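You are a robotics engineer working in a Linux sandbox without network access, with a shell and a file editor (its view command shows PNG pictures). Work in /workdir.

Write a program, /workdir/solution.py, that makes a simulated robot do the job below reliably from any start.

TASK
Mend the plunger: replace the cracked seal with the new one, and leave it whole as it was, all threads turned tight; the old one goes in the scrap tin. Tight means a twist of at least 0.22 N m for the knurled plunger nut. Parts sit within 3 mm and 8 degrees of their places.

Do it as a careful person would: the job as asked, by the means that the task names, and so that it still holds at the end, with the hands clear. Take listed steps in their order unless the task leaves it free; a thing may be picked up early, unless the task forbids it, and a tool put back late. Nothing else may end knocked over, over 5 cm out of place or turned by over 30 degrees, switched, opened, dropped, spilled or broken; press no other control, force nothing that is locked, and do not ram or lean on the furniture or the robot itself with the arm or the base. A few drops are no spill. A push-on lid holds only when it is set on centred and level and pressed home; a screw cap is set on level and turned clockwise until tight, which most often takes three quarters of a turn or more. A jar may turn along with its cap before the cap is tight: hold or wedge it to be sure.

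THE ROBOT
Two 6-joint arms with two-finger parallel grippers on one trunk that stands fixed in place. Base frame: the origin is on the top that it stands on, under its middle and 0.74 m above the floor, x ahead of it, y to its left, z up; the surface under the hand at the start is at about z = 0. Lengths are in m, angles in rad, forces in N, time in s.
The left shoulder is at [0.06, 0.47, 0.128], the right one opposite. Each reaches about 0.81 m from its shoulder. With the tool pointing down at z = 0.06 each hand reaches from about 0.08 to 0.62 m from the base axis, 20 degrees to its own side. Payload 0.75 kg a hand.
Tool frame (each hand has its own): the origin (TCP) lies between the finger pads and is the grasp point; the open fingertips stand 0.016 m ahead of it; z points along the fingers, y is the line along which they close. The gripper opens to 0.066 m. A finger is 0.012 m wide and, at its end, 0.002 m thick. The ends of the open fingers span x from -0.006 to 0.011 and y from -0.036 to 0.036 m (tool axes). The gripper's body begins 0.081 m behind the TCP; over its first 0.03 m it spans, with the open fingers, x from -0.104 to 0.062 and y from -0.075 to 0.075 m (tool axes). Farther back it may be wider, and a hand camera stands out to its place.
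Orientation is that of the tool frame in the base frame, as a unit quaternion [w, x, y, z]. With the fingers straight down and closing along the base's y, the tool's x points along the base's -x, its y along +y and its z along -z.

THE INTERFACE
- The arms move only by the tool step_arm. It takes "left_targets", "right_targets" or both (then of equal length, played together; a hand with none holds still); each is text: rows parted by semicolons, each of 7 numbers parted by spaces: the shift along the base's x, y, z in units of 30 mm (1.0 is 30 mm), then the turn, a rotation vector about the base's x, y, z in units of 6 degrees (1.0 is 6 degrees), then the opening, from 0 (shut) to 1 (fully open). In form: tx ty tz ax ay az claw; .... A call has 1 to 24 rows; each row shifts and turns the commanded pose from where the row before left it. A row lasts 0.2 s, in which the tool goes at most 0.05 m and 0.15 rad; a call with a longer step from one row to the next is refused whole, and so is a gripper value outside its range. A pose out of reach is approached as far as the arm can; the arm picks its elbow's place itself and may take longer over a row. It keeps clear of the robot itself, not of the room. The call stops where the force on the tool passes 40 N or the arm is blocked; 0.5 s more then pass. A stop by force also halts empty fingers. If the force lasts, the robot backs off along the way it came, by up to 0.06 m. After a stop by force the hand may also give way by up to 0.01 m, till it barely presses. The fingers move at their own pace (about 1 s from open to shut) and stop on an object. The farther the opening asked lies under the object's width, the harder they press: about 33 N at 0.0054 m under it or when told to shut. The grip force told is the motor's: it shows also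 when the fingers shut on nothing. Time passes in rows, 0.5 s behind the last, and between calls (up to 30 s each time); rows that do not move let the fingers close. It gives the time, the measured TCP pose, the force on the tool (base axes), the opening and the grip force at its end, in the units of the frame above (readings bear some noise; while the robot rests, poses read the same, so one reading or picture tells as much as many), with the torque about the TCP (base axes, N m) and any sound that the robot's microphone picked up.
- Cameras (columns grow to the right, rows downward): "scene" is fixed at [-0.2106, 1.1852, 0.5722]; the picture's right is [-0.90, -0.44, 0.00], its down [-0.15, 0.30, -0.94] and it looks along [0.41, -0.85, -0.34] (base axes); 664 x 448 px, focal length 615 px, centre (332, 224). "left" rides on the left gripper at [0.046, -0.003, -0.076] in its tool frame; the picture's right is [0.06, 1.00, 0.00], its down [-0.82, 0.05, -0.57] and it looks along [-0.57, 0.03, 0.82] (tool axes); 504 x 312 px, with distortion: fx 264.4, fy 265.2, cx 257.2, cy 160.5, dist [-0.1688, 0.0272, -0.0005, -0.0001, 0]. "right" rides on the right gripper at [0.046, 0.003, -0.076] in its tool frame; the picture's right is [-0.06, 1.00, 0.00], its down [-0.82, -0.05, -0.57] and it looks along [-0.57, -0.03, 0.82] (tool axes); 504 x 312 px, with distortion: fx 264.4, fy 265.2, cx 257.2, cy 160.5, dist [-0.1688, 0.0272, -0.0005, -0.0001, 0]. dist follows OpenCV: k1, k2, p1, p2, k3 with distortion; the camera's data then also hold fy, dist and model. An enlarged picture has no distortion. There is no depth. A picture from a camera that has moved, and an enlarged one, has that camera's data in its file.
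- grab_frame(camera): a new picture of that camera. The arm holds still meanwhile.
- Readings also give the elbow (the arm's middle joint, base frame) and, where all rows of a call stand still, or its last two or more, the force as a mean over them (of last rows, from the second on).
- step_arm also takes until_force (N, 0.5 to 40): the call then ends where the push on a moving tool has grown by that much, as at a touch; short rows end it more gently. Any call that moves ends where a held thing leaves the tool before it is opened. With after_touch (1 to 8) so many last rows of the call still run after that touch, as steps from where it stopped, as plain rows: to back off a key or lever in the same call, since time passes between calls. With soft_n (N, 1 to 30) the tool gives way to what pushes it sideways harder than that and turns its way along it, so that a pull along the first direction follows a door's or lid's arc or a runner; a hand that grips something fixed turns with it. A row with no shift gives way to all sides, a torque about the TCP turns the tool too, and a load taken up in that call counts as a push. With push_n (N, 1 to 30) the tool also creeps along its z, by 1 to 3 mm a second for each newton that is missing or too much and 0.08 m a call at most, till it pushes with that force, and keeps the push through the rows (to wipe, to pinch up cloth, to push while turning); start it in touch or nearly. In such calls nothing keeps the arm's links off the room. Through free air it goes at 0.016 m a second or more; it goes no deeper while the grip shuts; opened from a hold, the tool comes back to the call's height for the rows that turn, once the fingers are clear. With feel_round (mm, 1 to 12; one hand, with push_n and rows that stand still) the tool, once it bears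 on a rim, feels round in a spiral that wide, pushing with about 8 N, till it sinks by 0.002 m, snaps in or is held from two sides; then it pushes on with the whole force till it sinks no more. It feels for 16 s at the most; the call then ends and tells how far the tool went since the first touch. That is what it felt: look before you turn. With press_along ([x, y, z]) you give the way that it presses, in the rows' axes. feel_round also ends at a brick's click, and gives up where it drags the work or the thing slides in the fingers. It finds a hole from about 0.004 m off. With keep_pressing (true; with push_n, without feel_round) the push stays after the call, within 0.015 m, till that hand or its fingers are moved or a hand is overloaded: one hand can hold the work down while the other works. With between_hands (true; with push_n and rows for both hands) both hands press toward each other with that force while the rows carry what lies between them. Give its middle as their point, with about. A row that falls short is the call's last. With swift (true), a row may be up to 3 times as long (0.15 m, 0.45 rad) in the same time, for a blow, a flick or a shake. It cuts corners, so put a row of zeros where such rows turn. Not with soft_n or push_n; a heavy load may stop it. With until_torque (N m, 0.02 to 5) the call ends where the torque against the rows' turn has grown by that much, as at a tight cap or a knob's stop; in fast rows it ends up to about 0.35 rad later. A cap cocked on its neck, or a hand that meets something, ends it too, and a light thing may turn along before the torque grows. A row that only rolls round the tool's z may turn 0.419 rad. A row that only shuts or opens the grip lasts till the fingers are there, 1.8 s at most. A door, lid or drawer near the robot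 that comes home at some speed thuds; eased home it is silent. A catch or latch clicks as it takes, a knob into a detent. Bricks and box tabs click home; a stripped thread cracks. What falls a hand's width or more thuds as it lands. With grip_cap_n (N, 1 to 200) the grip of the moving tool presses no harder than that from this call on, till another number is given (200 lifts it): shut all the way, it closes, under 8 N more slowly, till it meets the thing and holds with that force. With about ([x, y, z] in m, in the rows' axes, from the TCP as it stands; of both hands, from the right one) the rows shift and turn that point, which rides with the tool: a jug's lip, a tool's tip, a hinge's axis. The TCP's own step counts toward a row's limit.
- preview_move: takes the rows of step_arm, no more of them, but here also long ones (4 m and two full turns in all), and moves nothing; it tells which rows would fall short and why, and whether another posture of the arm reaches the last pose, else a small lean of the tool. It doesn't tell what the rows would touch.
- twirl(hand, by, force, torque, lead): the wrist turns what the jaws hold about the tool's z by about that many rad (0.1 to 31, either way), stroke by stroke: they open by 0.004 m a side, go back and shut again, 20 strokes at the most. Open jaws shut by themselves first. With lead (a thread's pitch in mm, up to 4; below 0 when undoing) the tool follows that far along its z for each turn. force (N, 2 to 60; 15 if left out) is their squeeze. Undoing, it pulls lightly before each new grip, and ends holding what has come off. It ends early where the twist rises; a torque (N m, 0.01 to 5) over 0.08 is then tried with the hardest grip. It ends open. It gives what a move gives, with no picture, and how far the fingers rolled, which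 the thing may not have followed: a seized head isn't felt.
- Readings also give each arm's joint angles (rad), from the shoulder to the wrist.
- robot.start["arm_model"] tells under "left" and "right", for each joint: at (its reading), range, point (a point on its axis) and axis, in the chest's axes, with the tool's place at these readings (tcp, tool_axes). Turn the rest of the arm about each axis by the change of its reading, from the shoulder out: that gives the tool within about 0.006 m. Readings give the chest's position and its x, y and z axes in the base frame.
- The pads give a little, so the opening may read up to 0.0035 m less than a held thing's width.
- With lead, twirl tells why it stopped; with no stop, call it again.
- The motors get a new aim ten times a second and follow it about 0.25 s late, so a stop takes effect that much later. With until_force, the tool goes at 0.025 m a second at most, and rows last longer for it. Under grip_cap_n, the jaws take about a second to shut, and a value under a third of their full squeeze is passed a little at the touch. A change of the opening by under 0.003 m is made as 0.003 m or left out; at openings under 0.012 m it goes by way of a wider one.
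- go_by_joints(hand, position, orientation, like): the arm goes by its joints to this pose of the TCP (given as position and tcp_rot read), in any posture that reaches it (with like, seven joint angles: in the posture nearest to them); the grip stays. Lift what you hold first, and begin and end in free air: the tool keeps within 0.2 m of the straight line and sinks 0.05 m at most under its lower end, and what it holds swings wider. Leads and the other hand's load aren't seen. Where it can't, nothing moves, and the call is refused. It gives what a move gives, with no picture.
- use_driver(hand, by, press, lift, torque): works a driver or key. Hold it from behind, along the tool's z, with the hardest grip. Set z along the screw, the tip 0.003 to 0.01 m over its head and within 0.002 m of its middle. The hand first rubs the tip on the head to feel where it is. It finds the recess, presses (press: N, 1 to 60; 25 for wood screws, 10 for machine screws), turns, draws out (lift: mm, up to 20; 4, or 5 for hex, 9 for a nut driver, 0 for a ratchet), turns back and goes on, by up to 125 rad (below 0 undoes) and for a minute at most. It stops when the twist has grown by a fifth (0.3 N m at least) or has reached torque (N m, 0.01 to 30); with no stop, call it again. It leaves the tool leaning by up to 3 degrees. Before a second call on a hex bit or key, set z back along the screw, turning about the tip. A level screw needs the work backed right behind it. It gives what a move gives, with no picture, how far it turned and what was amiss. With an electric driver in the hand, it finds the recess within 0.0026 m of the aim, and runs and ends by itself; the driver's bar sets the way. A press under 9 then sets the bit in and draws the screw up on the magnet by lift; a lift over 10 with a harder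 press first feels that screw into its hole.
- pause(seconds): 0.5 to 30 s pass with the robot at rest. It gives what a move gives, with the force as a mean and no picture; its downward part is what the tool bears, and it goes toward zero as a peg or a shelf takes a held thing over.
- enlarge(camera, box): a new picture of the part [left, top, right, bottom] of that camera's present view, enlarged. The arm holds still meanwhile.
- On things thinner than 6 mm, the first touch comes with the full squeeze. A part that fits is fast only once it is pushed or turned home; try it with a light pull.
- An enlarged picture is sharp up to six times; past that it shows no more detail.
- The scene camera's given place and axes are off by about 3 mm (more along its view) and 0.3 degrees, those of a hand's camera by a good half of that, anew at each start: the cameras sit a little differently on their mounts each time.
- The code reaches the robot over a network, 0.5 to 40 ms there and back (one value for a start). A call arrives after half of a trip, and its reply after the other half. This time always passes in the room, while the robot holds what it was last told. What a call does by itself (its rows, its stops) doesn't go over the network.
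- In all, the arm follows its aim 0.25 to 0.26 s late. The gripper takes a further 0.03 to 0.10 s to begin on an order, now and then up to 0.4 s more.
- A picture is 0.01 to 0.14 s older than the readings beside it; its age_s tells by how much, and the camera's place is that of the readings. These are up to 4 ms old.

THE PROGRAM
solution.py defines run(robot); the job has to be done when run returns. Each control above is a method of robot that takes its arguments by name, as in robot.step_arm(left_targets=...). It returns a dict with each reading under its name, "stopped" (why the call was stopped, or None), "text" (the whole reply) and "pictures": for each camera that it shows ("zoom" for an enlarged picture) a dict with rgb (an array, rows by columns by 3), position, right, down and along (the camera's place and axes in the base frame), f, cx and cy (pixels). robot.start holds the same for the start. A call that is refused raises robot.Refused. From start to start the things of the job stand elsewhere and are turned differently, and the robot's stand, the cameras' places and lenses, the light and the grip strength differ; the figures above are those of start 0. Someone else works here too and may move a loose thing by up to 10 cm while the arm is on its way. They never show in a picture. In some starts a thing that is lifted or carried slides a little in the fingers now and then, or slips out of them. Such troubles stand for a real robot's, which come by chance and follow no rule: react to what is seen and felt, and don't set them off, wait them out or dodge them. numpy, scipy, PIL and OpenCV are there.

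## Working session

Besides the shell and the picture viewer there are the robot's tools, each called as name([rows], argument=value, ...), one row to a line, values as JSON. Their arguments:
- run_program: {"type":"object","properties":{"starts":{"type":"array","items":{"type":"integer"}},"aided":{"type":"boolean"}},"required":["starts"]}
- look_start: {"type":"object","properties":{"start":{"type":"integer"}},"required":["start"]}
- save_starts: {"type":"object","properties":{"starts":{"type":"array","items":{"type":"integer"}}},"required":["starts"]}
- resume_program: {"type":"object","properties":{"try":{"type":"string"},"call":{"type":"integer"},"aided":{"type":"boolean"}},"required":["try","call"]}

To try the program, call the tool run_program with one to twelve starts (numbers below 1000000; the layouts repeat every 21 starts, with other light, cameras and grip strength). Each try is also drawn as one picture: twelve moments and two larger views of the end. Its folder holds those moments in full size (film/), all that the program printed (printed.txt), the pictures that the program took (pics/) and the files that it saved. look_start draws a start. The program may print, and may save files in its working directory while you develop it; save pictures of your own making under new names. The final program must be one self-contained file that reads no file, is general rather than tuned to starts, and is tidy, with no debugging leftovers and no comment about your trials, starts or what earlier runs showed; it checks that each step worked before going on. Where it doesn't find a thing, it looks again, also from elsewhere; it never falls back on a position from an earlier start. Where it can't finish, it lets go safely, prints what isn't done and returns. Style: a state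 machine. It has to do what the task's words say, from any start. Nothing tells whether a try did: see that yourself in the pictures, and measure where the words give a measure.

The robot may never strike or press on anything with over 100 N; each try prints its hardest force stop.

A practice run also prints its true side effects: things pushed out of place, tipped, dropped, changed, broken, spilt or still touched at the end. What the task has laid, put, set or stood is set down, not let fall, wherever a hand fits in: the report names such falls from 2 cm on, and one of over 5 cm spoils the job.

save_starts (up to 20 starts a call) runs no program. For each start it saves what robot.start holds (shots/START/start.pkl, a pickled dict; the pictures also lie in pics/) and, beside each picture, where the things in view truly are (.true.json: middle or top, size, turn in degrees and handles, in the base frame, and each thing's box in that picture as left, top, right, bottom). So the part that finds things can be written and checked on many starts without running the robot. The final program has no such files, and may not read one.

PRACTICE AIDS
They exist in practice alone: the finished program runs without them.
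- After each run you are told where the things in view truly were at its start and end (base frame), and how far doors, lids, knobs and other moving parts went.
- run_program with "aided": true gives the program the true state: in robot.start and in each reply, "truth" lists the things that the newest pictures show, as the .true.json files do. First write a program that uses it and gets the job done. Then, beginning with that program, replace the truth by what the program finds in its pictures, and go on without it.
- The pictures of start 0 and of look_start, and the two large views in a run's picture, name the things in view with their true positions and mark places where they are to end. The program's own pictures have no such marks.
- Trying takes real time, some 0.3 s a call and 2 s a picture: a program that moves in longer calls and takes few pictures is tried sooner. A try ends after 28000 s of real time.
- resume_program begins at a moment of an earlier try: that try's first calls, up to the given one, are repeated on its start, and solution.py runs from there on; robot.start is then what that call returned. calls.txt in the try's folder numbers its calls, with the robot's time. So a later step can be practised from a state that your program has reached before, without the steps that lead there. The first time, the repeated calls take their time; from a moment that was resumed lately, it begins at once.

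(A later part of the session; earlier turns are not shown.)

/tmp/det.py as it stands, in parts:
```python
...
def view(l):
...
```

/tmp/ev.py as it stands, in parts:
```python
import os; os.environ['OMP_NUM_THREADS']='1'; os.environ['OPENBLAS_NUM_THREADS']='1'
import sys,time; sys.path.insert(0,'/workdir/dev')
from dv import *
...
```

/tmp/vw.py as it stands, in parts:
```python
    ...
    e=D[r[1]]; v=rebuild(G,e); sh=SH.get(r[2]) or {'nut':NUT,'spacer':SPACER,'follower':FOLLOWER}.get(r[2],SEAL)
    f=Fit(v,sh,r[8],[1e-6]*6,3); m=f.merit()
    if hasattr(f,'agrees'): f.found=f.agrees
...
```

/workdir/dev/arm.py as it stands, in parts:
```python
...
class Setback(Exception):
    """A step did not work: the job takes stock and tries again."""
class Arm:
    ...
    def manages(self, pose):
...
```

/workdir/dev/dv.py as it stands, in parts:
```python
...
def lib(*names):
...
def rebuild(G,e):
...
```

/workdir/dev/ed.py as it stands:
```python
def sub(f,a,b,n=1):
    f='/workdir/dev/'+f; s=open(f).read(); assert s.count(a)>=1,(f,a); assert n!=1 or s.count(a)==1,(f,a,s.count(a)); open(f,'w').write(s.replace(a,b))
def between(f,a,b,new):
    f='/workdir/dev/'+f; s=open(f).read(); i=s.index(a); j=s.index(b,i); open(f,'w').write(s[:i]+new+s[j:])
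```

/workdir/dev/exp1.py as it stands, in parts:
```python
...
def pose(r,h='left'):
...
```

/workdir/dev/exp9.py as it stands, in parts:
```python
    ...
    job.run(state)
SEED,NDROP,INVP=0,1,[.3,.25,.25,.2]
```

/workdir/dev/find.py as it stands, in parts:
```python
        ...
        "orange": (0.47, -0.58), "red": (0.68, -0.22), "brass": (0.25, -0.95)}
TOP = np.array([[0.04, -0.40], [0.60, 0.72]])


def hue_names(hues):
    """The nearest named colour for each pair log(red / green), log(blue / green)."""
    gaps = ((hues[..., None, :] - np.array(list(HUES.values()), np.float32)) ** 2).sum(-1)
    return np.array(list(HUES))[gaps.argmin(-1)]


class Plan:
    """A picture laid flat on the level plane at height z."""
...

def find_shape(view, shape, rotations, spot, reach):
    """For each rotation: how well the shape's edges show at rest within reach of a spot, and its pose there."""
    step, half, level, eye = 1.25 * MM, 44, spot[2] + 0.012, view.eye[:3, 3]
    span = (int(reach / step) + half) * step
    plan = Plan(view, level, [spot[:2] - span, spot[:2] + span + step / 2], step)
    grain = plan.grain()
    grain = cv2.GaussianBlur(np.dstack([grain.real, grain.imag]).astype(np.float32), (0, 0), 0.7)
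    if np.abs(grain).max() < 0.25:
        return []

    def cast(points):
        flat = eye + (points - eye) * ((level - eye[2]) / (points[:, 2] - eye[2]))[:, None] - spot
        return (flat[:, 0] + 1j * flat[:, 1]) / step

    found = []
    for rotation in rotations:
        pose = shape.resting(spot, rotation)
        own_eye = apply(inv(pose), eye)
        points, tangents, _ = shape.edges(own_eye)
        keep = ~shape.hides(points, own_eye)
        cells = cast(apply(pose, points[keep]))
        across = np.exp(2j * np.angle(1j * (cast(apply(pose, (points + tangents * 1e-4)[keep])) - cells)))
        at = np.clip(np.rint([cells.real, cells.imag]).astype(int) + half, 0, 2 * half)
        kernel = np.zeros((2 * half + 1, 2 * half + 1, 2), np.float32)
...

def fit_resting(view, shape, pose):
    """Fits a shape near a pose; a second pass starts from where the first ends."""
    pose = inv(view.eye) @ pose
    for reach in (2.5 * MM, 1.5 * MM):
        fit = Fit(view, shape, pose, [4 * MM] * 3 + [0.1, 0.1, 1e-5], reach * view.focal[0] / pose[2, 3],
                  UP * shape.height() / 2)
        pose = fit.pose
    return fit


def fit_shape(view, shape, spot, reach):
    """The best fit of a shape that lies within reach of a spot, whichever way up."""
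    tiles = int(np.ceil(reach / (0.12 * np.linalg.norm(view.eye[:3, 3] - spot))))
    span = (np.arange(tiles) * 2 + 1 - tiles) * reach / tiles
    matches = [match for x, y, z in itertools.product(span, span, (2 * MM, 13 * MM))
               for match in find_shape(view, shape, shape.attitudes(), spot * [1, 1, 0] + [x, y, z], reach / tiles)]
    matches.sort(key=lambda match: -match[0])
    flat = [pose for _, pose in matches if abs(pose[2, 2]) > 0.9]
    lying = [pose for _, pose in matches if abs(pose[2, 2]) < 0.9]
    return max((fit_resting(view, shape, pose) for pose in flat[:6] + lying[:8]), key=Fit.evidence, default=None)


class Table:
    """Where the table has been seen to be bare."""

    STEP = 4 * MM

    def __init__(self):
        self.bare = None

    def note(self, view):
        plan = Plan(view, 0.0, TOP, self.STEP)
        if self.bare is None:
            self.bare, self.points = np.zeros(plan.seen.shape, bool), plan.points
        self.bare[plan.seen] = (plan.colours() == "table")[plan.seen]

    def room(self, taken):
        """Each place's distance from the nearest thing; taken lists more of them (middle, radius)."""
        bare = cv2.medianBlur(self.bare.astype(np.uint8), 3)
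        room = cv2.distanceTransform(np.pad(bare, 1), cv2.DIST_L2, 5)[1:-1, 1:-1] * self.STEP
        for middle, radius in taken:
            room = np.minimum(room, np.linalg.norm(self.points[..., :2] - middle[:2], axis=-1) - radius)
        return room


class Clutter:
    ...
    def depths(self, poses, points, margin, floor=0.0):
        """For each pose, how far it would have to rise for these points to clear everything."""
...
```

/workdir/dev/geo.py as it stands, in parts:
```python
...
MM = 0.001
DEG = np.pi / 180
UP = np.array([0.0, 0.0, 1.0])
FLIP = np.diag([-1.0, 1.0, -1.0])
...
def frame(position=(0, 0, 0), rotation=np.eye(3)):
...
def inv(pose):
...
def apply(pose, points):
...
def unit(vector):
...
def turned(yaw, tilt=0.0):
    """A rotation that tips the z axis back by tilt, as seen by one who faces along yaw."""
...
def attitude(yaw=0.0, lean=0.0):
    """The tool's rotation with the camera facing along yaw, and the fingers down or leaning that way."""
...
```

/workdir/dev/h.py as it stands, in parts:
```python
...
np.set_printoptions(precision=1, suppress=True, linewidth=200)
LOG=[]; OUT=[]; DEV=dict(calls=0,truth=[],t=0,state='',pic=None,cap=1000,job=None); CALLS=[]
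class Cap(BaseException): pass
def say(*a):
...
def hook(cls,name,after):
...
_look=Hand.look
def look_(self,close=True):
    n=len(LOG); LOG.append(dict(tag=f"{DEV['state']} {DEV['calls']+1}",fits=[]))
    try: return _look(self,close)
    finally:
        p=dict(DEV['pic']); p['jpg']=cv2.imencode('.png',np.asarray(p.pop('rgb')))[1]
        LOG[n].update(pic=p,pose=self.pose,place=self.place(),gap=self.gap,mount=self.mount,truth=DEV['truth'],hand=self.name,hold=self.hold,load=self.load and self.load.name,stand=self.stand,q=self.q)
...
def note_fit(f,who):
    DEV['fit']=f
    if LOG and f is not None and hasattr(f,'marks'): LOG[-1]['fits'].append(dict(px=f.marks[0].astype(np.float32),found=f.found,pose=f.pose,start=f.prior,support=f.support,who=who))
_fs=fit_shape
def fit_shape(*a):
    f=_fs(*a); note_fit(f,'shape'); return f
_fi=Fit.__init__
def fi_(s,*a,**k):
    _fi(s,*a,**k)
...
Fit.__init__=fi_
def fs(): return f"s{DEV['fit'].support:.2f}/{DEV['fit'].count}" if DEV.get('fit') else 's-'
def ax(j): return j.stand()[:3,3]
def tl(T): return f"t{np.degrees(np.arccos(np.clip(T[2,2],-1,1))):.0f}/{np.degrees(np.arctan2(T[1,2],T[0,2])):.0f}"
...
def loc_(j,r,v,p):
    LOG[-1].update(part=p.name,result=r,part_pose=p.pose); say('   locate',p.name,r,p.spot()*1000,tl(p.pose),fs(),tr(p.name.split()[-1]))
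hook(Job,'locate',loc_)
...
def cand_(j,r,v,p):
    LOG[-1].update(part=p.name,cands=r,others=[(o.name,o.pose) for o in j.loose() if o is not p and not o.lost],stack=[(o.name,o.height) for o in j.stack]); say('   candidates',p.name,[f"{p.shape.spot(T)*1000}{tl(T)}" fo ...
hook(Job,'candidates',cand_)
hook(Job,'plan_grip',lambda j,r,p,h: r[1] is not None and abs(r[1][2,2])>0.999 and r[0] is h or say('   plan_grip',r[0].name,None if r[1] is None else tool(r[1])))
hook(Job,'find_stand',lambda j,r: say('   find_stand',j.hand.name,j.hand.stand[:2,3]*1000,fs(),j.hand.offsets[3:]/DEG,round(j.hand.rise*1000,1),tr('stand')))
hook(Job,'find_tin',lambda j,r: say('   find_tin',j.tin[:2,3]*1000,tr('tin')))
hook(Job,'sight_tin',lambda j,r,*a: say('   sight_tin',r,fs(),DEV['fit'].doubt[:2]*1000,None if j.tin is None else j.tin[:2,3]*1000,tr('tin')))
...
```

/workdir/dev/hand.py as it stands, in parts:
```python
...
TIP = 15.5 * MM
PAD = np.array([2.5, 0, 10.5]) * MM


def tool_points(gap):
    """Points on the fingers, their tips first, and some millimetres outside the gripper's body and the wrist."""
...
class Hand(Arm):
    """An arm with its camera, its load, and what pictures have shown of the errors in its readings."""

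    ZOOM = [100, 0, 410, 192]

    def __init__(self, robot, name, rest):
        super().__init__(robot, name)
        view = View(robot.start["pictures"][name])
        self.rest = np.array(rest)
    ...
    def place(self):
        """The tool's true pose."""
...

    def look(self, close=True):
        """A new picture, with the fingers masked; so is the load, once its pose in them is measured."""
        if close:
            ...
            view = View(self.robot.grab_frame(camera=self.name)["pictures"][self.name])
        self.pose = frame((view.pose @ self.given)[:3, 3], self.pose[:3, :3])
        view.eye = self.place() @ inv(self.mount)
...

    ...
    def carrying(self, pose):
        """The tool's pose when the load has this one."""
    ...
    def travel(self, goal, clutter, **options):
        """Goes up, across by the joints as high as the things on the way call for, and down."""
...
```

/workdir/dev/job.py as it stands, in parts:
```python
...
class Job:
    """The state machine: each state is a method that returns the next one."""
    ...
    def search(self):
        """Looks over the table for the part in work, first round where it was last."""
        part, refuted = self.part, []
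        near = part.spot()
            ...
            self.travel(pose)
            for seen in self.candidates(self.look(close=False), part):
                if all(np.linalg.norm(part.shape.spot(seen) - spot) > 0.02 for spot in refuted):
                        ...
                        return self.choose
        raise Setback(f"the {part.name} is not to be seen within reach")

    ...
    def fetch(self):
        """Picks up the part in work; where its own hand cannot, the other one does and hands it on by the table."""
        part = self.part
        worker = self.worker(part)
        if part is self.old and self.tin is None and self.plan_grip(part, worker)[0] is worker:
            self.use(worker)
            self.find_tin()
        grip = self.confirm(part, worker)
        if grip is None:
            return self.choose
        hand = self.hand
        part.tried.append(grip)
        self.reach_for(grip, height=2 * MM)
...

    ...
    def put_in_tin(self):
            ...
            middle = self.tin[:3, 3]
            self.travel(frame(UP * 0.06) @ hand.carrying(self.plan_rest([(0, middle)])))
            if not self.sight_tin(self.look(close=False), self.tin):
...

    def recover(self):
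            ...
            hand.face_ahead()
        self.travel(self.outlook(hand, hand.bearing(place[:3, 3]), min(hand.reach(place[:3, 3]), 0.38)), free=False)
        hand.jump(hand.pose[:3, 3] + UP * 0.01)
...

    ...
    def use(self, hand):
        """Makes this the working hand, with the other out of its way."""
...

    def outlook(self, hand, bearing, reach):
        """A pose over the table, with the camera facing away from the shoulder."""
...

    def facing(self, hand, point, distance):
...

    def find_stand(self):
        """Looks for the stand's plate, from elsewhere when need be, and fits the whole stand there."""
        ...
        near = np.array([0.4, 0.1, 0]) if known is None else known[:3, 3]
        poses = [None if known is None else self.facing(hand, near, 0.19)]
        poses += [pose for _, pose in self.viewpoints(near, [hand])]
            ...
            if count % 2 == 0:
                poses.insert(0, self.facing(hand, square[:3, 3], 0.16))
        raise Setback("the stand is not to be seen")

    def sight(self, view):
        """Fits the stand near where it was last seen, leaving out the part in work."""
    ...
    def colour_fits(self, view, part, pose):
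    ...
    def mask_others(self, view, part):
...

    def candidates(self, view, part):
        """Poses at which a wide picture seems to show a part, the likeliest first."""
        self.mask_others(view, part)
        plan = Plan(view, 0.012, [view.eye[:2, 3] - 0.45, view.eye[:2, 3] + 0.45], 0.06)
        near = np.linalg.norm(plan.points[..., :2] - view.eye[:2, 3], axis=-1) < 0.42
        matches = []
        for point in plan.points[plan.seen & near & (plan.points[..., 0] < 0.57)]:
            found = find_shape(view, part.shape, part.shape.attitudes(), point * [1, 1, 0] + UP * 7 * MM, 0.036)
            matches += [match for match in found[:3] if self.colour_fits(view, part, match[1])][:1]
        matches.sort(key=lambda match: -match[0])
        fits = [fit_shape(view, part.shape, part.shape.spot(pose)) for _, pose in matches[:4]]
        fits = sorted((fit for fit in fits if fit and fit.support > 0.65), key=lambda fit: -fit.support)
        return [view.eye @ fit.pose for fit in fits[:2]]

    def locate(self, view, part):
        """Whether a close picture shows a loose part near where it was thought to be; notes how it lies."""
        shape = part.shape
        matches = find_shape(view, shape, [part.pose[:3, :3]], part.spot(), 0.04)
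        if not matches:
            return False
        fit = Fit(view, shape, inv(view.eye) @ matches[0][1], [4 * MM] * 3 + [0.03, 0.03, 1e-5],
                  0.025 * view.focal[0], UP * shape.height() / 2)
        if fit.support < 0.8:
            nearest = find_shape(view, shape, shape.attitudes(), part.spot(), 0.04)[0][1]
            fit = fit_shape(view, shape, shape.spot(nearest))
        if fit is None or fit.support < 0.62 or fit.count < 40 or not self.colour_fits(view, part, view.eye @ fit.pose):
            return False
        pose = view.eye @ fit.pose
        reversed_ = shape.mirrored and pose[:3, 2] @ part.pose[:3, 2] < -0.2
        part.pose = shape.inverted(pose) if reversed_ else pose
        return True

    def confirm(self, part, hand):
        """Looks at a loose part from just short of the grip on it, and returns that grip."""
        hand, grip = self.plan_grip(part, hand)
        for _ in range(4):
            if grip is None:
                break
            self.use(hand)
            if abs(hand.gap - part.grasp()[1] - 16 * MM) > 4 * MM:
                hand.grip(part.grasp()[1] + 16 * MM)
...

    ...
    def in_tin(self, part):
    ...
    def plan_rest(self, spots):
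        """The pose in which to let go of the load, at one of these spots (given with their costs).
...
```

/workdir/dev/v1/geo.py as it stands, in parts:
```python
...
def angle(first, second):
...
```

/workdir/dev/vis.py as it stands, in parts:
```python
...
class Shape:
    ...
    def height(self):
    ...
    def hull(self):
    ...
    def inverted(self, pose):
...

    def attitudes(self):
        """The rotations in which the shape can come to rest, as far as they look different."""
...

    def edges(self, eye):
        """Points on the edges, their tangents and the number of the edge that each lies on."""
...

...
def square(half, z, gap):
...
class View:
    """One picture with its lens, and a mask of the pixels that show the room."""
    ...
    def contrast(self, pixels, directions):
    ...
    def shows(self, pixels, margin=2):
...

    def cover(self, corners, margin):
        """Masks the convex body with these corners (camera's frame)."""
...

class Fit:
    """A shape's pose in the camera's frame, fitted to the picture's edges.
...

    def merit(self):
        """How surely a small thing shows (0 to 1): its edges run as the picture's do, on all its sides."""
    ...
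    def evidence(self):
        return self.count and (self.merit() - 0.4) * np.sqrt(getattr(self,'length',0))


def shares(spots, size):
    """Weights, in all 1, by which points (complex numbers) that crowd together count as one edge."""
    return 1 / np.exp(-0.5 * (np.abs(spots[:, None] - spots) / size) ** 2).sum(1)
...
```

```bash
cd /workdir; cat > /tmp/e4.py <<'E'
import sys; sys.path.insert(0,'/workdir/dev')
from ed import *
between('vis.py','    def attitudes(self)','    def edges','''    def attitudes(self, sight):
        """The rotations in which the shape can rest, as far as they differ and show its hole along this line of sight."""
        yaws = np.arange(0, 180 if self.mirrored else 360, 12) * DEG
        rotations = [np.eye(3)] + [FLIP] * (not self.mirrored) + [turned(yaw, self.lying) for yaw in yaws]
        return [rotation for rotation in rotations if abs(rotation[:, 2] @ unit(sight)) > 0.25]

''')
between('vis.py','    def merit(self)','def shares','''
class PartFit(Fit):
    """The fit of a loose part. Its merit (0 to 1) tells how well its edges run with the picture's on all sides."""

    def __init__(self, view, shape, pose):
        self.pose, self.merit, self.evidence = inv(view.eye) @ pose, 0.0, -np.inf
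        scale = view.focal[0] / self.pose[2, 3]
        for reach in (2.5 * MM, 1.5 * MM):
            super().__init__(view, shape, self.pose, [4 * MM] * 3 + [0.1, 0.1, 1e-5], reach * scale,
                             UP * shape.height() / 2)
        self.place = view.eye @ self.pose
        if self.count < 30:
            return
        pixels, normals = self.edges
        aside = normals[:, ::-1] * [1, -1]
        across, along = (sum(view.contrast(pixels + k * aside, way) ** 2 for k in (-2, 0, 2))
                         for way in (normals, aside))
        spots = pixels @ [1, 1j]
        weights = shares(spots, 2 * MM * scale)
        agreed = weights * (self.found & (across > 3 * along))
        sides = np.cos(np.angle(spots - np.average(spots, weights=weights))[:, None] - np.arange(8) * np.pi / 4) > 0.7
        by_side = agreed @ sides / (weights @ sides + 0.02 * weights.sum())
        self.merit = 0.6 * agreed.sum() / weights.sum() + 0.4 * np.sort(by_side)[:3].mean()
        self.evidence = (self.merit - 0.4) * np.sqrt(weights.sum())


''')
sub('vis.py','"""Weights, in all 1, by which','"""Weights by which')
between('find.py','def fit_resting','class Table','''def fit_shape(view, shape, spot, reach):
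    """The best fit of a shape that lies within reach of a spot, whichever way up."""
    tiles = int(np.ceil(reach / (0.12 * np.linalg.norm(view.eye[:3, 3] - spot))))
    span = (np.arange(tiles) * 2 + 1 - tiles) * reach / tiles
    matches = [match for shift in itertools.product(span, span, (2 * MM, 13 * MM))
               for match in find_shape(view, shape, spot * [1, 1, 0] + shift, reach / tiles)]
    matches.sort(key=lambda match: -match[0])
    flat = [pose for _, pose in matches if abs(pose[2, 2]) > 0.9]
    lying = [pose for _, pose in matches if abs(pose[2, 2]) < 0.9]
    fits = [PartFit(view, shape, pose) for pose in flat[:6] + lying[:8]]
    return max(fits, key=lambda fit: fit.evidence, default=None)


''')
sub('find.py','def find_shape(view, shape, rotations, spot, reach):','def find_shape(view, shape, spot, reach, rotations=None):')
sub('find.py','for rotation in rotations:','for rotation in rotations or shape.attitudes(eye - spot):')
E
python3 /tmp/e4.py; sed -i "s/f.merit()/f.merit/g" /tmp/ev.py /tmp/vw.py; time python3 /tmp/ev.py /tmp/ds.pkl 1
```

```text
wrong 104 013_start6 fetch 167 ('brass spacer', 0) [ 0.81  0.55 18.17  0.54]
wrong 202 014_start28 put_aside 332 ('seal', 22) [  0.91 161.3   16.41 -10.8 ]
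wrong 202 014_start28 put_aside 332 ('knurled plunger nut', 0) [ 0.45  3.59 29.21 19.1 ]
wrong 206 014_start28 search 340 ('knurled plunger nut', 0) [ 0.47  3.37 28.24 19.16]
wrong 207 014_start28 search 342 ('knurled plunger nut', 0) [ 0.41  1.95 29.23 20.19]
wrong 208 014_start28 fetch 344 ('knurled plunger nut', 0) [ 0.41  2.02 29.46 19.87]
wrong 246 014_start31 search 140 ('knurled plunger nut', 90) [ 0.26  3.21 12.83  3.14]
wrong 249 014_start31 search 147 ('knurled plunger nut', 90) [ 0.27 89.27 28.6  18.21]
wrong 252 014_start31 search 153 ('knurled plunger nut', 90) [ 0.23 75.72 10.61 14.11]
wrong 253 014_start31 search 155 ('knurled plunger nut', 90) [ 0.45  4.4  13.91  6.12]
wrong 255 014_start31 search 159 ('knurled plunger nut', 90) [ 0.2  83.49 22.61 15.77]
wrong 256 014_start31 fetch 161 ('knurled plunger nut', 90) [ 0.31 74.58 12.29  2.07]
wrong 267 014_start31 search 199 ('knurled plunger nut', 90) [ 0.27 93.32 45.9   5.99]
neg (350, 'nut') [   0.68   85.55   94.31 -683.34]
neg (362, 'nut') [   0.62   89.69   64.34 -657.47]
neg (363, 'nut') [   0.6    85.95  139.48 -658.46]
neg (371, 'nut') [   0.62   87.97   34.86 -672.36]
neg (372, 'nut') [   0.61   88.54   20.69 -672.75]
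neg (373, 'nut') [   0.64   87.6    18.07 -671.39]
neg (374, 'nut') [   0.69   87.51    3.08 -670.65]
neg (380, 'nut') [   0.63   86.82 -344.26 -576.  ]
neg (381, 'nut') [   0.64   84.94   49.93 -675.5 ]
neg (430, 'spacer') [  0.89   0.42 313.94 274.03]
neg (431, 'cracked seal') [  0.79   0.42 194.62 -13.84]
neg (432, 'new seal') [  0.91   0.59 444.05 552.21]
neg (433, 'spacer') [  0.88   0.29 314.02 273.96]
('WRONG', 'brass spacer', 0) 1 [0.81 0.81 0.81 0.81 0.81]
('WRONG', 'knurled plunger nut', 0) 4 [0.41 0.41 0.43 0.46 0.47]
('WRONG', 'knurled plunger nut', 90) 7 [0.2  0.22 0.27 0.36 0.45]
('WRONG', 'seal', 20) 1 [0.91 0.91 0.91 0.91 0.91]
('neg', 'cracked seal', 0) 32 [0.06 0.1  0.22 0.46 0.79]
('neg', 'new seal', 0) 9 [0.03 0.07 0.17 0.43 0.91]
('neg', 'nut', 0) 120 [0.   0.18 0.35 0.56 0.69]
('neg', 'spacer', 0) 2 [0.88 0.88 0.88 0.89 0.89]
('neg', 'upper seal', 0) 1 [0.09 0.09 0.09 0.09 0.09]
('pos', 'brass follower', 0) 34 [0.71 0.77 0.85 0.9  0.93]
('pos', 'brass spacer', 0) 26 [0.81 0.82 0.86 0.89 0.9 ]
('pos', 'brass spacer', 180) 9 [0.77 0.79 0.82 0.86 0.87]
('pos', 'cracked seal', 0) 33 [0.62 0.72 0.78 0.83 0.85]
('pos', 'cracked seal', 180) 6 [0.78 0.78 0.88 0.96 0.96]
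('pos', 'knurled plunger nut', 0) 58 [0.56 0.67 0.74 0.87 0.93]
('pos', 'knurled plunger nut', 90) 12 [0.39 0.46 0.68 0.78 0.8 ]
('pos', 'knurled plunger nut', 180) 3 [0.73 0.73 0.73 0.77 0.77]
('pos', 'seal', 0) 69 [0.79 0.83 0.88 0.95 0.95]
('pos', 'seal', 20) 5 [0.74 0.83 0.96 0.97 0.97]
time 0.683963941993998
real	2m9.900s
user	4m13.422s
sys	0m1.065s
```

```bash
cd /workdir; sed -i "s/f=Fit(v,sh,r\[8\],\[1e-6\]\*6,3); m=f.merit/f=PartFit(v,sh,v.eye@r[8]); m=f.merit/" /tmp/vw.py; python3 /tmp/vw.py /tmp/ds.pkl "sorted([r for r in R if r[0]=='pos' and r[6]<10 and r[4]>0.35],key=lambda r:r[4])[:12]"
```

```text
(no output)
```

View /tmp/show.png

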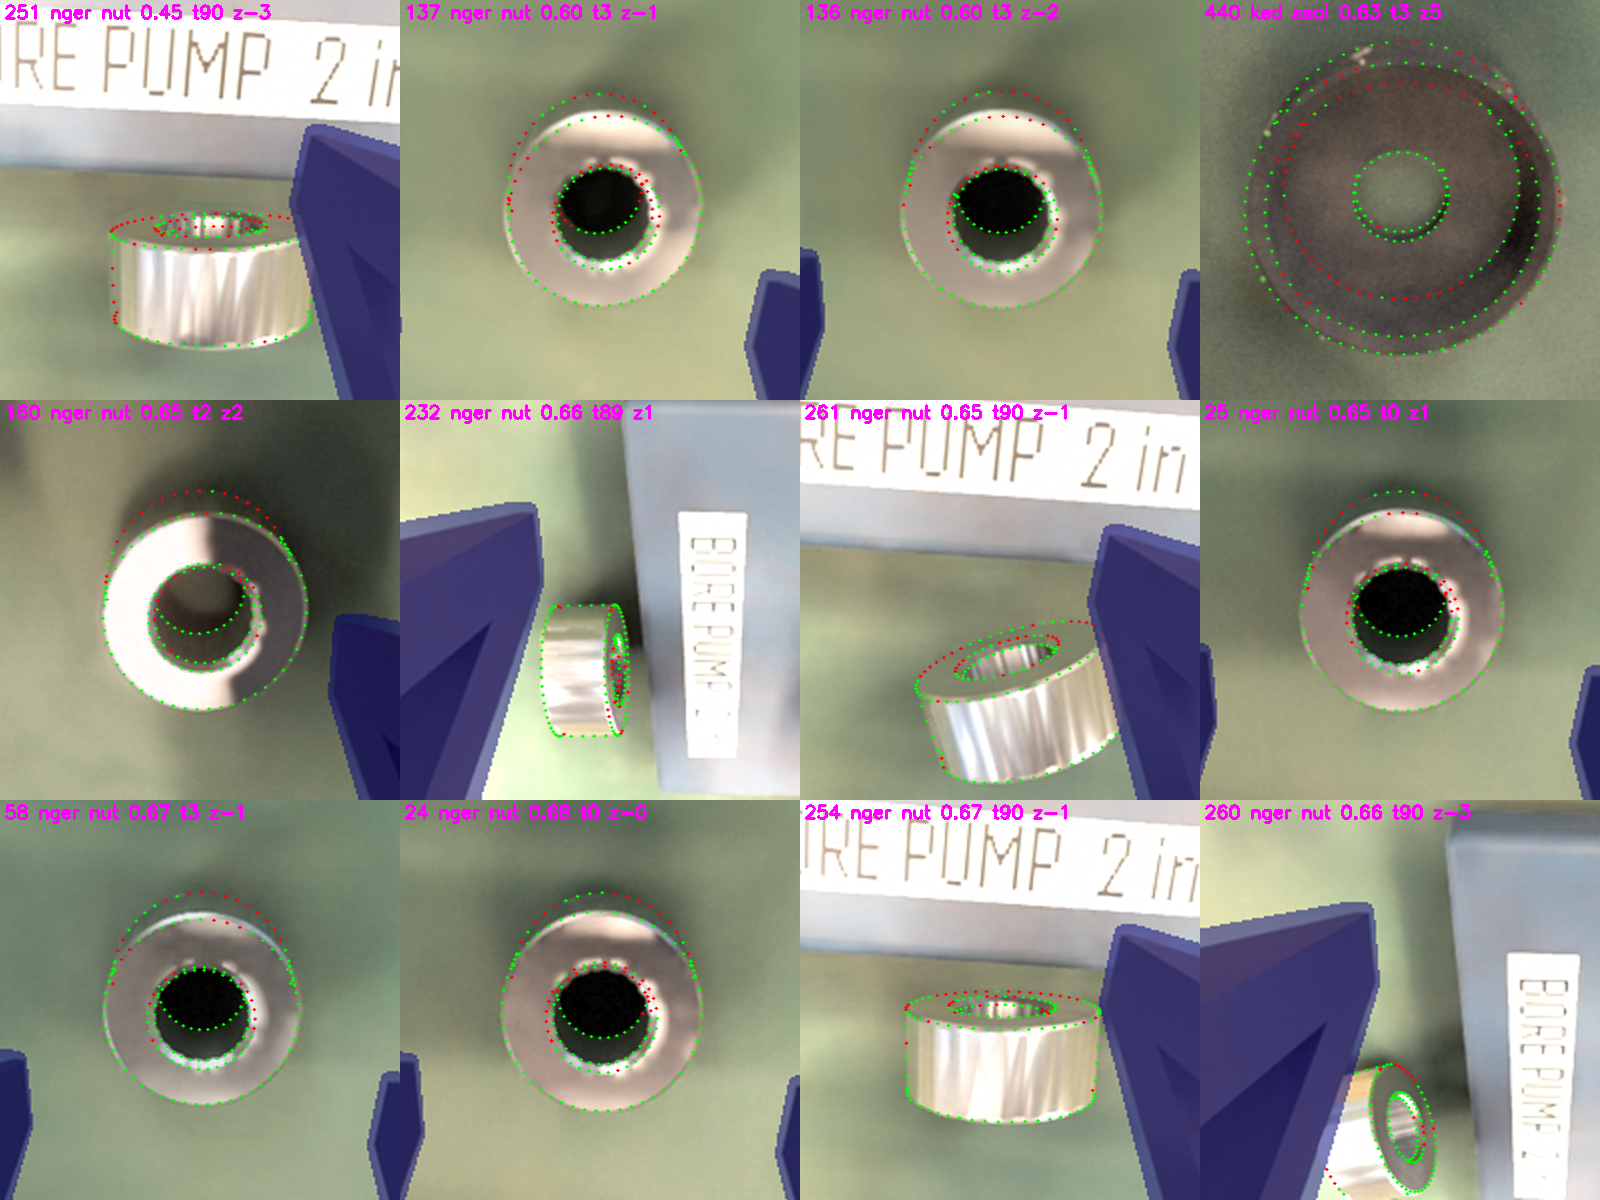

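```bash
cd /workdir; cat > /tmp/e5.py <<'E'
import sys; sys.path.insert(0,'/workdir/dev')
from ed import *
between('vis.py','        yaws = np.arange(0, 180 if','        return [rotation for','''        turn = 180 if self.mirrored else 360
        poses = [(0, 0)] + [(yaw, 20 * DEG) for yaw in range(0, 360, 60)]
        poses += [(yaw, tilt + np.pi) for yaw, tilt in poses if not self.mirrored]
        poses += [(yaw, self.lying) for yaw in range(0, turn, 12)]
        rotations = [turned(yaw * DEG, tilt) for yaw, tilt in poses]
''')
sub('find.py','for pose in flat[:6] + lying[:8]]','for pose in flat[:8] + lying[:8]]')
between('hand.py','    def look(self','        self.pose = frame((view','''    def look(self, box=CLOSE):
        """A new picture (of all, if box is None); the fingers are masked, and the load once it is measured."""
        if box is None:
            view = View(self.robot.grab_frame(camera=self.name)["pictures"][self.name])
        else:
            view = View(self.robot.enlarge(camera=self.name, box=box)["pictures"]["zoom"])
''')
sub('hand.py','''    ZOOM = [100, 0, 410, 192]

''','')
sub('hand.py','PAD = np.array([2.5, 0, 10.5]) * MM\n','PAD = np.array([2.5, 0, 10.5]) * MM\nCLOSE, WIDE = [100, 0, 410, 192], None\n')
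sub('hand.py','"""A new picture (of all, if box is None); the fingers are masked, and the load once it is measured."""','"""A new picture, with the fingers masked; so is the load, once its pose in them is measured."""')
sub('hand.py','if box is None:','if box is WIDE:')
sub('job.py','close=False','WIDE',0)
sub('job.py','''    def look(self, close=True):
        view = self.hand.look(close)''','''    def look(self, box=CLOSE):
        view = self.hand.look(box)''')
sub('vis.py','''    def cover(self''','''    def box(self, point, size):
        """The part of the picture that shows a ball of this size (m) round a point of the room."""
        local = apply(inv(self.eye), point)
        whole = np.array([self.width, self.height])
        half = whole * min(0.5, size / 2 * self.focal[1] / local[2] / self.height)
        middle = np.clip(self.pixels(local), half, whole - half)
        return np.rint(np.r_[middle - half, middle + half]).astype(int).tolist()

    def cover(self''')
between('job.py','''        part, refuted = self.part, []''','''        raise Setback(f"the {part.name} is not to be seen within''','''        part = self.part
        for hand, pose in self.viewpoints(part.spot(), (self.left, self.right)):
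            self.use(hand)
            self.travel(pose)
            view = self.look(WIDE)
            for spot in self.candidates(view, part):
                if self.identify(self.look(view.box(spot, 0.11)), part, spot) and self.confirm(part, hand) is not None:
                    return self.choose
''')
between('job.py','    def outlook(self','    def find_stand','''    def outlook(self, hand, point, turn=0.0, distance=0.15):
        """A pose from which the camera shows a point on the table, facing away from the shoulder or turned by so much."""
        bearing = hand.bearing(point)
        point = hand.points[0] * [1, 1, 0] + turned(bearing) @ [np.clip(hand.reach(point), 0.33, 0.62), 0, 0.21]
        return frame(point, attitude(bearing + turn)) @ frame([distance, 0, 0])

    def viewpoints(self, near, hands):
        """Hands and their poses to search from, those that best show this point first."""
        clutter, options = self.clutter(tall=True), []
        for hand in hands:
            points = [near] + [hand.points[0] + turned(bearing * DEG) @ [reach, 0, 0]
                               for bearing in range(-80, 81, 32) for reach in (0.33, 0.51)]
            for point, turn in itertools.product(points, (0, -1, 1)):
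                pose = self.outlook(hand, point, turn)
                if on_top(point, 0.1) and hand.manages(pose) and clutter.depths([pose], tool_points(0.066), 0) < 0:
                    cost = np.linalg.norm((point - near)[:2]) + 0.25 * (hand is not self.hand) + 0.2 * abs(turn)
                    options.append((cost, hand, pose))
        return [option[1:] for option in sorted(options, key=lambda option: option[0])]

''')
sub('job.py','self.facing(hand, near, 0.19)','self.outlook(hand, near, 0, 0.19)')
sub('job.py','self.facing(hand, square[:3, 3], 0.16)','self.outlook(hand, square[:3, 3])')
sub('job.py','self.travel(self.outlook(hand, hand.bearing(place[:3, 3]), min(hand.reach(place[:3, 3]), 0.38)), free=False)','self.travel(self.outlook(hand, place[:3, 3]), free=False)')
sub('find.py','''def hue_names''','''def on_top(points, margin=0.0):
    return np.all((points[..., :2] > TOP[0] - margin) & (points[..., :2] < TOP[1] + margin), axis=-1)


def hue_names''')
sub('find.py','TOP = np.array([[0.04, -0.40], [0.60, 0.72]])','TOP = np.array([[0.0, -0.45], [0.60, 0.72]])')
between('job.py','    def candidates(self','    def confirm(self','''    def candidates(self, view, part):
        """Spots at which a wide picture seems to show a part, the likeliest first."""
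        self.mask_others(view, part)
        plan = Plan(view, 7 * MM, TOP + 0.03, 0.06)
        near = np.linalg.norm(plan.points[..., :2] - view.eye[:2, 3], axis=-1) < 0.4
        matches = []
        for point in plan.points[plan.seen & near]:
            found = find_shape(view, part.shape, point, 0.036)
            matches += [match for match in found[:3] if self.colour_fits(view, part, match[1])][:1]
        matches.sort(key=lambda match: -match[0])
        fits = [fit_shape(view, part.shape, part.shape.spot(pose), 0.01) for _, pose in matches[:6]]
        spots = []
        for fit in sorted((fit for fit in fits if fit and fit.merit > 0.45), key=lambda fit: -fit.evidence):
            spot = part.shape.spot(fit.place)
            spots += [spot] * all(np.linalg.norm(spot - other) > 0.025 for other in spots)
        return spots[:3]

    def identify(self, view, part, spot):
        """Whether an enlarged picture shows a lost part at a spot; notes how it lies."""
        self.mask_others(view, part)
        return self.accept(view, part, fit_shape(view, part.shape, spot, 0.02), 0.58)

    def locate(self, view, part):
        """Whether a close picture shows a loose part as it was thought to lie, or clearly otherwise; notes how."""
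        shape, turns = part.shape, [0] if part.flat() else [0, -0.15, 0.15, -0.3, 0.3]
        matches = find_shape(view, shape, part.spot(), 0.018, [turned(turn) @ part.pose[:3, :3] for turn in turns])
        expected = max((PartFit(view, shape, pose) for pose in [part.pose] + [pose for _, pose in matches]),
                       key=lambda fit: fit.evidence)
        other = fit_shape(view, shape, part.spot(), 0.04)
        if other and other.evidence > 1.1 * expected.evidence and self.accept(view, part, other, 0.58):
            return True
        return self.accept(view, part, expected, 0.45)

    def accept(self, view, part, fit, least):
        if not (fit and fit.merit > least and on_top(fit.place[:3, 3]) and self.colour_fits(view, part, fit.place)):
            return False
        reversed_ = part.shape.mirrored and fit.place[:3, 2] @ part.pose[:3, 2] < -0.2
        part.pose, part.lost = part.shape.inverted(fit.place) if reversed_ else fit.place, False
        return True

''')
# harness
sub('h.py','def look_(self,close=True):','def look_(self,close=CLOSE):')
between('h.py','_fi=Fit.__init__','def fs()','''_acc=Job.accept
def acc_(j,v,p,f,least):
    r=_acc(j,v,p,f,least); note_fit(f,f'acc{least}'); DEV['m']=f.merit if f else 0; return r
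Job.accept=acc_
''')
sub('h.py',"support=f.support,who=who))","support=getattr(f,'merit',f.support),who=who))")
sub('h.py',"f=_fs(*a); note_fit(f,'shape'); return f","f=_fs(*a)\n    if sys._getframe(2).f_code.co_name=='candidates' or sys._getframe(1).f_code.co_name=='candidates': note_fit(f,'')\n    return f")
sub('h.py',"p.spot()*1000,tl(p.pose),fs(),","p.spot()*1000,tl(p.pose),f\"m{DEV['m']:.2f}\",")
sub('h.py','''[f"{p.shape.spot(T)*1000}{tl(T)}" for T in r]''','''[f"{T*1000}" for T in r]''')
sub('h.py',"hook(Job,'candidates',cand_)","""hook(Job,'candidates',cand_)
def id_(j,r,v,p,s):
    LOG[-1].update(part=p.name,result=r,part_pose=p.pose,spot=s); say('   identify',p.name,r,s*1000,*([p.spot()*1000,tl(p.pose)] if r else []),f"m{DEV['m']:.2f}")
hook(Job,'identify',id_)""")
E
python3 /tmp/e5.py; ./build.sh exp9.py
cat > /tmp/evw.py <<'E'
import os; os.environ['OMP_NUM_THREADS']='1'; os.environ['OPENBLAS_NUM_THREADS']='1'
import sys,time; sys.path.insert(0,'/workdir/dev')
from dv import *
cv2.setNumThreads(1)
G=lib('geo','vis','find','arm','hand','job'); globals().update(G)
D=[e for e in pickle.load(open(sys.argv[1],'rb')) if 'cands' in e]
class R: pass
NM={'nut':'knurled plunger nut','new seal':'seal','upper seal':'seal','cracked seal':'cracked seal','spacer':'brass spacer','follower':'brass follower'}
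def one(i):
    e=D[i]; r=R(); r.start=pickle.load(open(f"/workdir/runs/{e['run']}/start.pkl",'rb')); J=Job(r)
    J.hand=getattr(J,e['hand']); J.hand.stand=e['stand']; P={p.name:p for p in J.mended+[J.old]}
    J.stack=[P[n] for n,h in e['stack']]
    for p in P.values(): p.lost=p not in J.stack
    for n,T in e['others']: P[n].pose=T; P[n].lost=False
    v=rebuild(G,e); p=P[e['part']]; t0=time.time(); c=J.candidates(v,p); dt=time.time()-t0
    s=''
    for t in e['truth']:
        if t['name']==NM[p.name] and t['centre'][2]<0.045:
            cc=np.array(t['centre']); vis=v.shows(v.pixels(apply(inv(v.eye),p.shape.hull()+cc-UP*p.shape.height()/2))).mean()
            ds=[np.linalg.norm((x-cc)[:2]) for x in c]; ax=turned(np.radians(t['yaw']+90),np.radians(t['tilt']))[:,2]
            s+=f" | true {cc*1000} t{t['tilt']} vis {vis:.2f} d {np.linalg.norm((cc-v.eye[:3,3])[:2]):.2f} face {abs(ax@unit(cc-v.eye[:3,3])):.2f} rank {int(np.argmin(ds)) if ds and min(ds)<0.025 else 'MISS'}"
    return f"{i} {e['run'][-7:]} {e['tag']} {p.name} n{len(c)} {dt:.1f}s"+s
if __name__=='__main__':
    from multiprocessing import Pool
    for s in Pool(2).map(one,range(len(D))): print(s)
E
time python3 /tmp/evw.py /tmp/ds.pkl
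```

```text
1829 ../solution.py
0 start22 search 5 new seal n2 5.7s | true [330. 357.  17.] t0 vis 1.00 d 0.16 face 0.86 rank 0
1 start23 search 5 new seal n1 6.5s | true [438. 370.  17.] t0 vis 1.00 d 0.26 face 0.72 rank 0
2 start23 search 79 nut n2 3.8s | true [266.  55.   8.] t0 vis 1.00 d 0.21 face 0.80 rank 0
3 start25 search 5 new seal n1 6.1s | true [393. 371.  17.] t0 vis 1.00 d 0.21 face 0.78 rank 0
4 start25 search 78 nut n1 3.2s | true [138.   5.   8.] t0 vis 1.00 d 0.22 face 0.79 rank 0
5 start25 search 80 nut n1 3.4s | true [138.   5.   8.] t0 vis 1.00 d 0.34 face 0.64 rank 0
6 start25 search 89 nut n0 3.7s | true [138.   5.   8.] t0 vis 0.00 d 0.36 face 0.60 rank MISS
7 start25 search 96 nut n2 3.6s | true [138.   5.   8.] t0 vis 1.00 d 0.26 face 0.73 rank 0
8 start25 search 106 nut n1 3.1s | true [138.   5.   8.] t0 vis 1.00 d 0.17 face 0.86 rank 0
9 start25 search 131 follower n2 5.5s | true [259. 272.  22.] t0 vis 1.00 d 0.15 face 0.87 rank 0
10 start25 search 136 follower n2 5.4s | true [280. 341.  22.] t0 vis 0.38 d 0.14 face 0.89 rank 0
11 start25 search 138 follower n1 4.8s | true [280. 341.  22.] t0 vis 1.00 d 0.20 face 0.80 rank 0
12 start28 search 5 new seal n1 6.2s | true [435. 417.  17.] t0 vis 1.00 d 0.25 face 0.73 rank 0
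13 start28 search 100 follower n1 6.1s | true [453. 303.  22.] t0 vis 1.00 d 0.23 face 0.76 rank 0
14 start28 search 228 upper seal n2 6.1s | true [439. 418.  17.] t0 vis 0.10 d 0.29 face 0.68 rank 1 | true [278. 177.   8.] t0 vis 1.00 d 0.18 face 0.84 rank 0
15 start28 search 334 upper seal n2 5.4s | true [439. 418.  17.] t0 vis 0.01 d 0.31 face 0.65 rank 1 | true [247. 161.  17.] t22 vis 0.96 d 0.19 face 0.60 rank 0
16 start28 search 421 spacer n1 3.5s | true [169. 135.  13.] t0 vis 1.00 d 0.18 face 0.83 rank 0
17 start31 search 5 new seal n2 5.1s | true [322. 287.  17.] t0 vis 0.53 d 0.19 face 0.81 rank 0
18 start31 search 9 new seal n1 4.9s | true [322. 287.  17.] t0 vis 0.40 d 0.20 face 0.81 rank MISS
19 start31 search 11 new seal n1 5.2s | true [322. 287.  17.] t0 vis 1.00 d 0.19 face 0.81 rank 0
20 start31 search 72 nut n2 3.6s | true [310. 130.  17.] t90 vis 1.00 d 0.19 face 0.34 rank 1
21 start31 search 86 nut n2 3.4s | true [310. 130.  17.] t90 vis 1.00 d 0.29 face 0.31 rank 0
22 start31 search 93 nut n1 3.3s | true [310. 130.  17.] t90 vis 1.00 d 0.11 face 0.09 rank MISS
23 start31 search 121 nut n1 3.3s | true [310. 127.  16.] t90 vis 0.92 d 0.21 face 0.20 rank MISS
24 start31 search 138 nut n2 3.6s | true [310. 127.  16.] t90 vis 1.00 d 0.29 face 0.32 rank 1
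25 start31 search 144 nut n1 3.5s | true [310. 127.  16.] t90 vis 1.00 d 0.11 face 0.09 rank MISS
26 start31 search 173 nut n2 3.6s | true [302. 119.  16.] t90 vis 1.00 d 0.16 face 0.03 rank MISS
27 start31 search 197 nut n1 3.4s | true [302. 119.  16.] t90 vis 1.00 d 0.17 face 0.02 rank MISS
28 start31 search 210 nut n2 3.4s | true [302. 119.  16.] t90 vis 0.86 d 0.12 face 0.06 rank MISS
29 start31 search 222 nut n1 3.5s | true [302. 119.  16.] t90 vis 1.00 d 0.29 face 0.08 rank MISS
30 start31 search 224 nut n1 2.7s | true [302. 119.  16.] t90 vis 0.00 d 0.31 face 0.26 rank MISS
31 start31 search 228 nut n1 3.3s | true [302. 119.  16.] t90 vis 0.00 d 0.33 face 0.07 rank MISS
32 start31 search 246 nut n2 2.8s | true [302. 119.  16.] t90 vis 0.71 d 0.27 face 0.43 rank MISS
33 start31 search 251 nut n3 3.5s | true [302. 119.  16.] t90 vis 1.00 d 0.23 face 0.43 rank MISS
34 start31 search 282 nut n1 2.8s | true [302. 119.  16.] t90 vis 0.00 d 0.36 face 0.14 rank MISS
35 start31 search 296 nut n1 3.1s | true [302. 119.  16.] t90 vis 0.00 d 0.35 face 0.41 rank MISS
36 start31 search 301 nut n0 2.0s | true [302. 119.  16.] t90 vis 0.00 d 0.50 face 0.28 rank MISS
37 start31 search 348 nut n0 0.8s | true [302. 119.  16.] t90 vis 0.00 d 0.71 face 0.31 rank MISS
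38 start31 search 363 nut n0 1.1s | true [302. 119.  16.] t90 vis 0.00 d 0.67 face 0.32 rank MISS
39 start31 search 365 nut n0 1.6s | true [302. 119.  16.] t90 vis 0.00 d 0.63 face 0.53 rank MISS
40 start31 search 386 nut n0 0.0s | true [302. 119.  16.] t90 vis 0.00 d 0.72 face 0.55 rank MISS
41 start31 search 411 nut n0 0.0s | true [302. 119.  16.] t90 vis 0.00 d 0.72 face 0.59 rank MISS
42 start31 search 431 nut n0 0.0s | true [302. 119.  16.] t90 vis 0.00 d 0.73 face 0.60 rank MISS
43 start31 search 441 nut n0 0.0s | true [302. 119.  16.] t90 vis 0.00 d 0.75 face 0.63 rank MISS
44 start31 search 455 nut n0 0.0s | true [302. 119.  16.] t90 vis 0.00 d 0.76 face 0.64 rank MISS
45 start31 search 483 nut n0 0.0s | true [302. 119.  16.] t90 vis 0.00 d 0.75 face 0.62 rank MISS
46 start31 search 495 nut n0 0.0s | true [302. 119.  16.] t90 vis 0.00 d 0.75 face 0.63 rank MISS
47 start31 search 514 nut n0 0.0s | true [302. 119.  16.] t90 vis 0.00 d 0.77 face 0.67 rank MISS
48 start31 search 537 nut n0 0.0s | true [302. 119.  16.] t90 vis 0.00 d 0.77 face 0.69 rank MISS
49 start31 search 555 nut n0 0.0s | true [302. 119.  16.] t90 vis 0.00 d 0.75 face 0.63 rank MISS
50 start31 search 565 nut n0 0.4s | true [302. 119.  16.] t90 vis 0.00 d 0.70 face 0.57 rank MISS
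51 start31 search 571 nut n0 0.0s | true [302. 119.  16.] t90 vis 0.00 d 0.91 face 0.57 rank MISS
52 start31 search 580 nut n0 1.7s | true [302. 119.  16.] t90 vis 0.00 d 0.63 face 0.54 rank MISS
53 start31 search 593 nut n0 0.0s | true [302. 119.  16.] t90 vis 0.00 d 0.82 face 0.44 rank MISS
54 start34 search 5 new seal n1 6.5s | true [310. 233.  17.] t0 vis 0.00 d 0.23 face 0.76 rank MISS
55 start34 search 11 new seal n2 6.1s | true [310. 233.  17.] t0 vis 0.00 d 0.23 face 0.75 rank MISS
56 start34 search 15 new seal n1 6.3s | true [310. 233.  17.] t0 vis 1.00 d 0.21 face 0.79 rank 0
57 start39 search 5 new seal n2 5.4s | true [384. 421.  17.] t0 vis 1.00 d 0.20 face 0.81 rank 0
58 start41 search 5 new seal n1 4.4s | true [443. 551.  17.] t0 vis 0.00 d 0.28 face 0.69 rank MISS
59 start41 search 9 new seal n0 4.6s | true [443. 551.  17.] t0 vis 0.00 d 0.28 face 0.70 rank MISS
60 start41 search 11 new seal n0 6.1s | true [443. 551.  17.] t0 vis 0.03 d 0.34 face 0.61 rank MISS
61 start41 search 15 new seal n1 6.6s | true [443. 551.  17.] t0 vis 1.00 d 0.26 face 0.72 rank 0
62 start41 search 107 follower n1 4.7s | true [221. 131.  13.] t0 vis 1.00 d 0.22 face 0.78 rank 0
63 start41 search 151 spacer n3 4.1s
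64 start41 search 501 cracked seal n2 7.0s | true [309.  39.  12.] t180 vis 1.00 d 0.28 face 0.70 rank 0
65 start41 search 508 cracked seal n0 6.0s | true [309.  39.  12.] t180 vis 0.00 d 0.28 face 0.70 rank MISS
66 start41 search 512 cracked seal n1 5.3s | true [309.  39.  12.] t180 vis 1.00 d 0.44 face 0.53 rank MISS
67 start41 search 519 cracked seal n2 5.5s | true [309.  39.  12.] t180 vis 1.00 d 0.44 face 0.52 rank MISS
68 start41 search 526 cracked seal n1 5.4s | true [309.  39.  12.] t180 vis 0.82 d 0.13 face 0.90 rank 0
69 start41 search 536 cracked seal n0 4.0s | true [309.  39.  12.] t180 vis 0.00 d 0.48 face 0.48 rank MISS
70 start41 search 538 cracked seal n0 3.7s | true [309.  39.  12.] t180 vis 0.00 d 0.42 face 0.54 rank MISS
71 start41 search 544 cracked seal n1 5.6s | true [309.  39.  12.] t180 vis 0.49 d 0.20 face 0.81 rank 0
72 start41 search 549 cracked seal n1 5.2s | true [309.  39.  12.] t180 vis 0.85 d 0.37 face 0.60 rank 0
73 start41 search 554 cracked seal n0 3.1s | true [309.  39.  12.] t180 vis 0.00 d 0.56 face 0.44 rank MISS
74 start41 search 571 cracked seal n1 6.3s | true [309.  39.  12.] t180 vis 1.00 d 0.37 face 0.60 rank 0
75 start41 search 579 cracked seal n0 1.8s | true [309.  39.  12.] t180 vis 0.00 d 0.60 face 0.41 rank MISS
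76 start41 search 592 cracked seal n0 0.5s | true [309.  39.  12.] t180 vis 0.00 d 0.63 face 0.40 rank MISS
77 start41 search 598 cracked seal n0 6.5s | true [309.  39.  12.] t180 vis 0.00 d 0.41 face 0.56 rank MISS
78 start41 search 604 cracked seal n2 5.3s | true [309.  39.  12.] t180 vis 0.00 d 0.35 face 0.62 rank MISS
79 start41 search 615 cracked seal n0 0.0s | true [309.  39.  12.] t180 vis 0.00 d 0.68 face 0.37 rank MISS
80 start41 search 636 cracked seal n0 0.0s | true [309.  39.  12.] t180 vis 0.00 d 0.67 face 0.38 rank MISS
real	2m26.070s
user	4m43.842s
sys	0m0.213s
```

```bash
cd /workdir; cat > /tmp/e6.py <<'E'
import sys; sys.path.insert(0,'/workdir/dev')
from ed import *
sub('job.py','''            for spot in self.candidates(view, part):
                if self.identify(self.look(view.box(spot, 0.11)), part, spot) and self.confirm(part, hand) is not None:
                    return self.choose
''','''            if any(self.identify(self.look(view.box(spot, 0.11)), part, spot) for spot in self.candidates(view, part)):
                if self.confirm(part, hand) is not None:
                    return self.choose
''')
sub('job.py','''        if grip is None:
            return self.choose
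        hand = self.hand
''','''        self.binned = part is self.old and bool(part.tried) and self.in_tin(part)
        if grip is None or self.binned:
            return self.choose
        hand = self.hand
''')
sub('job.py','self.travel(frame(UP * 0.06) @ hand.carrying(self.plan_rest([(0, middle)])))','self.travel(frame(UP * 0.05) @ hand.carrying(self.plan_rest([(0, middle)])))')
sub('h.py','cap=1000','cap=1150')
sub('exp9.py','SEED,NDROP,INVP=0,1,[.3,.25,.25,.2]','SEED,NDROP,INVP=1,0,[.4,.3,.3,.0]')
E
python3 /tmp/e6.py; ./build.sh exp9.py; python3 - <<'E'
import sys; sys.path.insert(0,'/workdir/dev')
from dv import *
import time
G=lib('geo','vis','find','arm','hand','job'); globals().update(G)
class R: pass
r=R(); r.start=pickle.load(open('/workdir/runs/014_start41/start.pkl','rb')); J=Job(r)
J.left.stand=frame([.409,.186,0]); t=time.time()
V=J.viewpoints(np.array([.35,.38,0]),(J.left,J.right)); print(len(V),time.time()-t)
for h,p in V[:30]: print(h.name,p[:3,3],round(np.degrees(np.arctan2(-p[0,1],p[1,1]))))
for s in ([.138,.005,0],[.5,-.1,0],[.15,.3,0]):
    V=J.viewpoints(np.array(s),(J.left,J.right)); print(s,[(h.name,p[:2,3]) for h,p in V[:3]])
E
```

```text
1830 ../solution.py
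48 0.11351156234741211
left [0.23 0.42 0.21] -17
left [0.23 0.42 0.21] -16
left [0.18 0.34 0.21] -48
left [0.23 0.52 0.21] 16
left [0.34 0.52 0.21] -75
left [0.26 0.28 0.21] 40
left [0.41 0.37 0.21] -16
left [0.33 0.52 0.21] -73
left [0.26 0.28 0.21] 41
right [ 0.21 -0.03  0.21] 71
left [0.3  0.2  0.21] -48
left [0.41 0.57 0.21] 16
left [0.09 0.29 0.21] -80
left [0.18 0.6  0.21] 48
left [0.32 0.37 0.21] -105
left [0.13 0.2  0.21] 9
left [0.26 0.66 0.21] -41
left [0.33 0.42 0.21] 73
left [0.51 0.47 0.21] -73
left [0.44 0.23 0.21] 41
left [0.09 0.65 0.21] 80
left [0.44 0.24 0.21] -105
left [0.25 0.07 0.21] 9
left [0.44 0.71 0.21] -41
left [0.51 0.47 0.21] 73
left [0.23 0.25 0.21] -137
left [-0.02  0.2   0.21] -23
left [0.13 0.74 0.21] -9
left [0.32 0.57 0.21] 105
left [0.26 0.07 0.21] -137
[0.138, 0.005, 0] [('left', array([0.11, 0.15])), ('left', array([0.09, 0.29])), ('left', array([0.25, 0.11]))]
[0.5, -0.1, 0] [('left', array([0.35, 0.1 ])), ('left', array([0.3, 0.2])), ('right', array([ 0.39, -0.2 ]))]
[0.15, 0.3, 0] [('left', array([0.14, 0.31])), ('left', array([0.18, 0.34])), ('left', array([0.09, 0.29]))]
```

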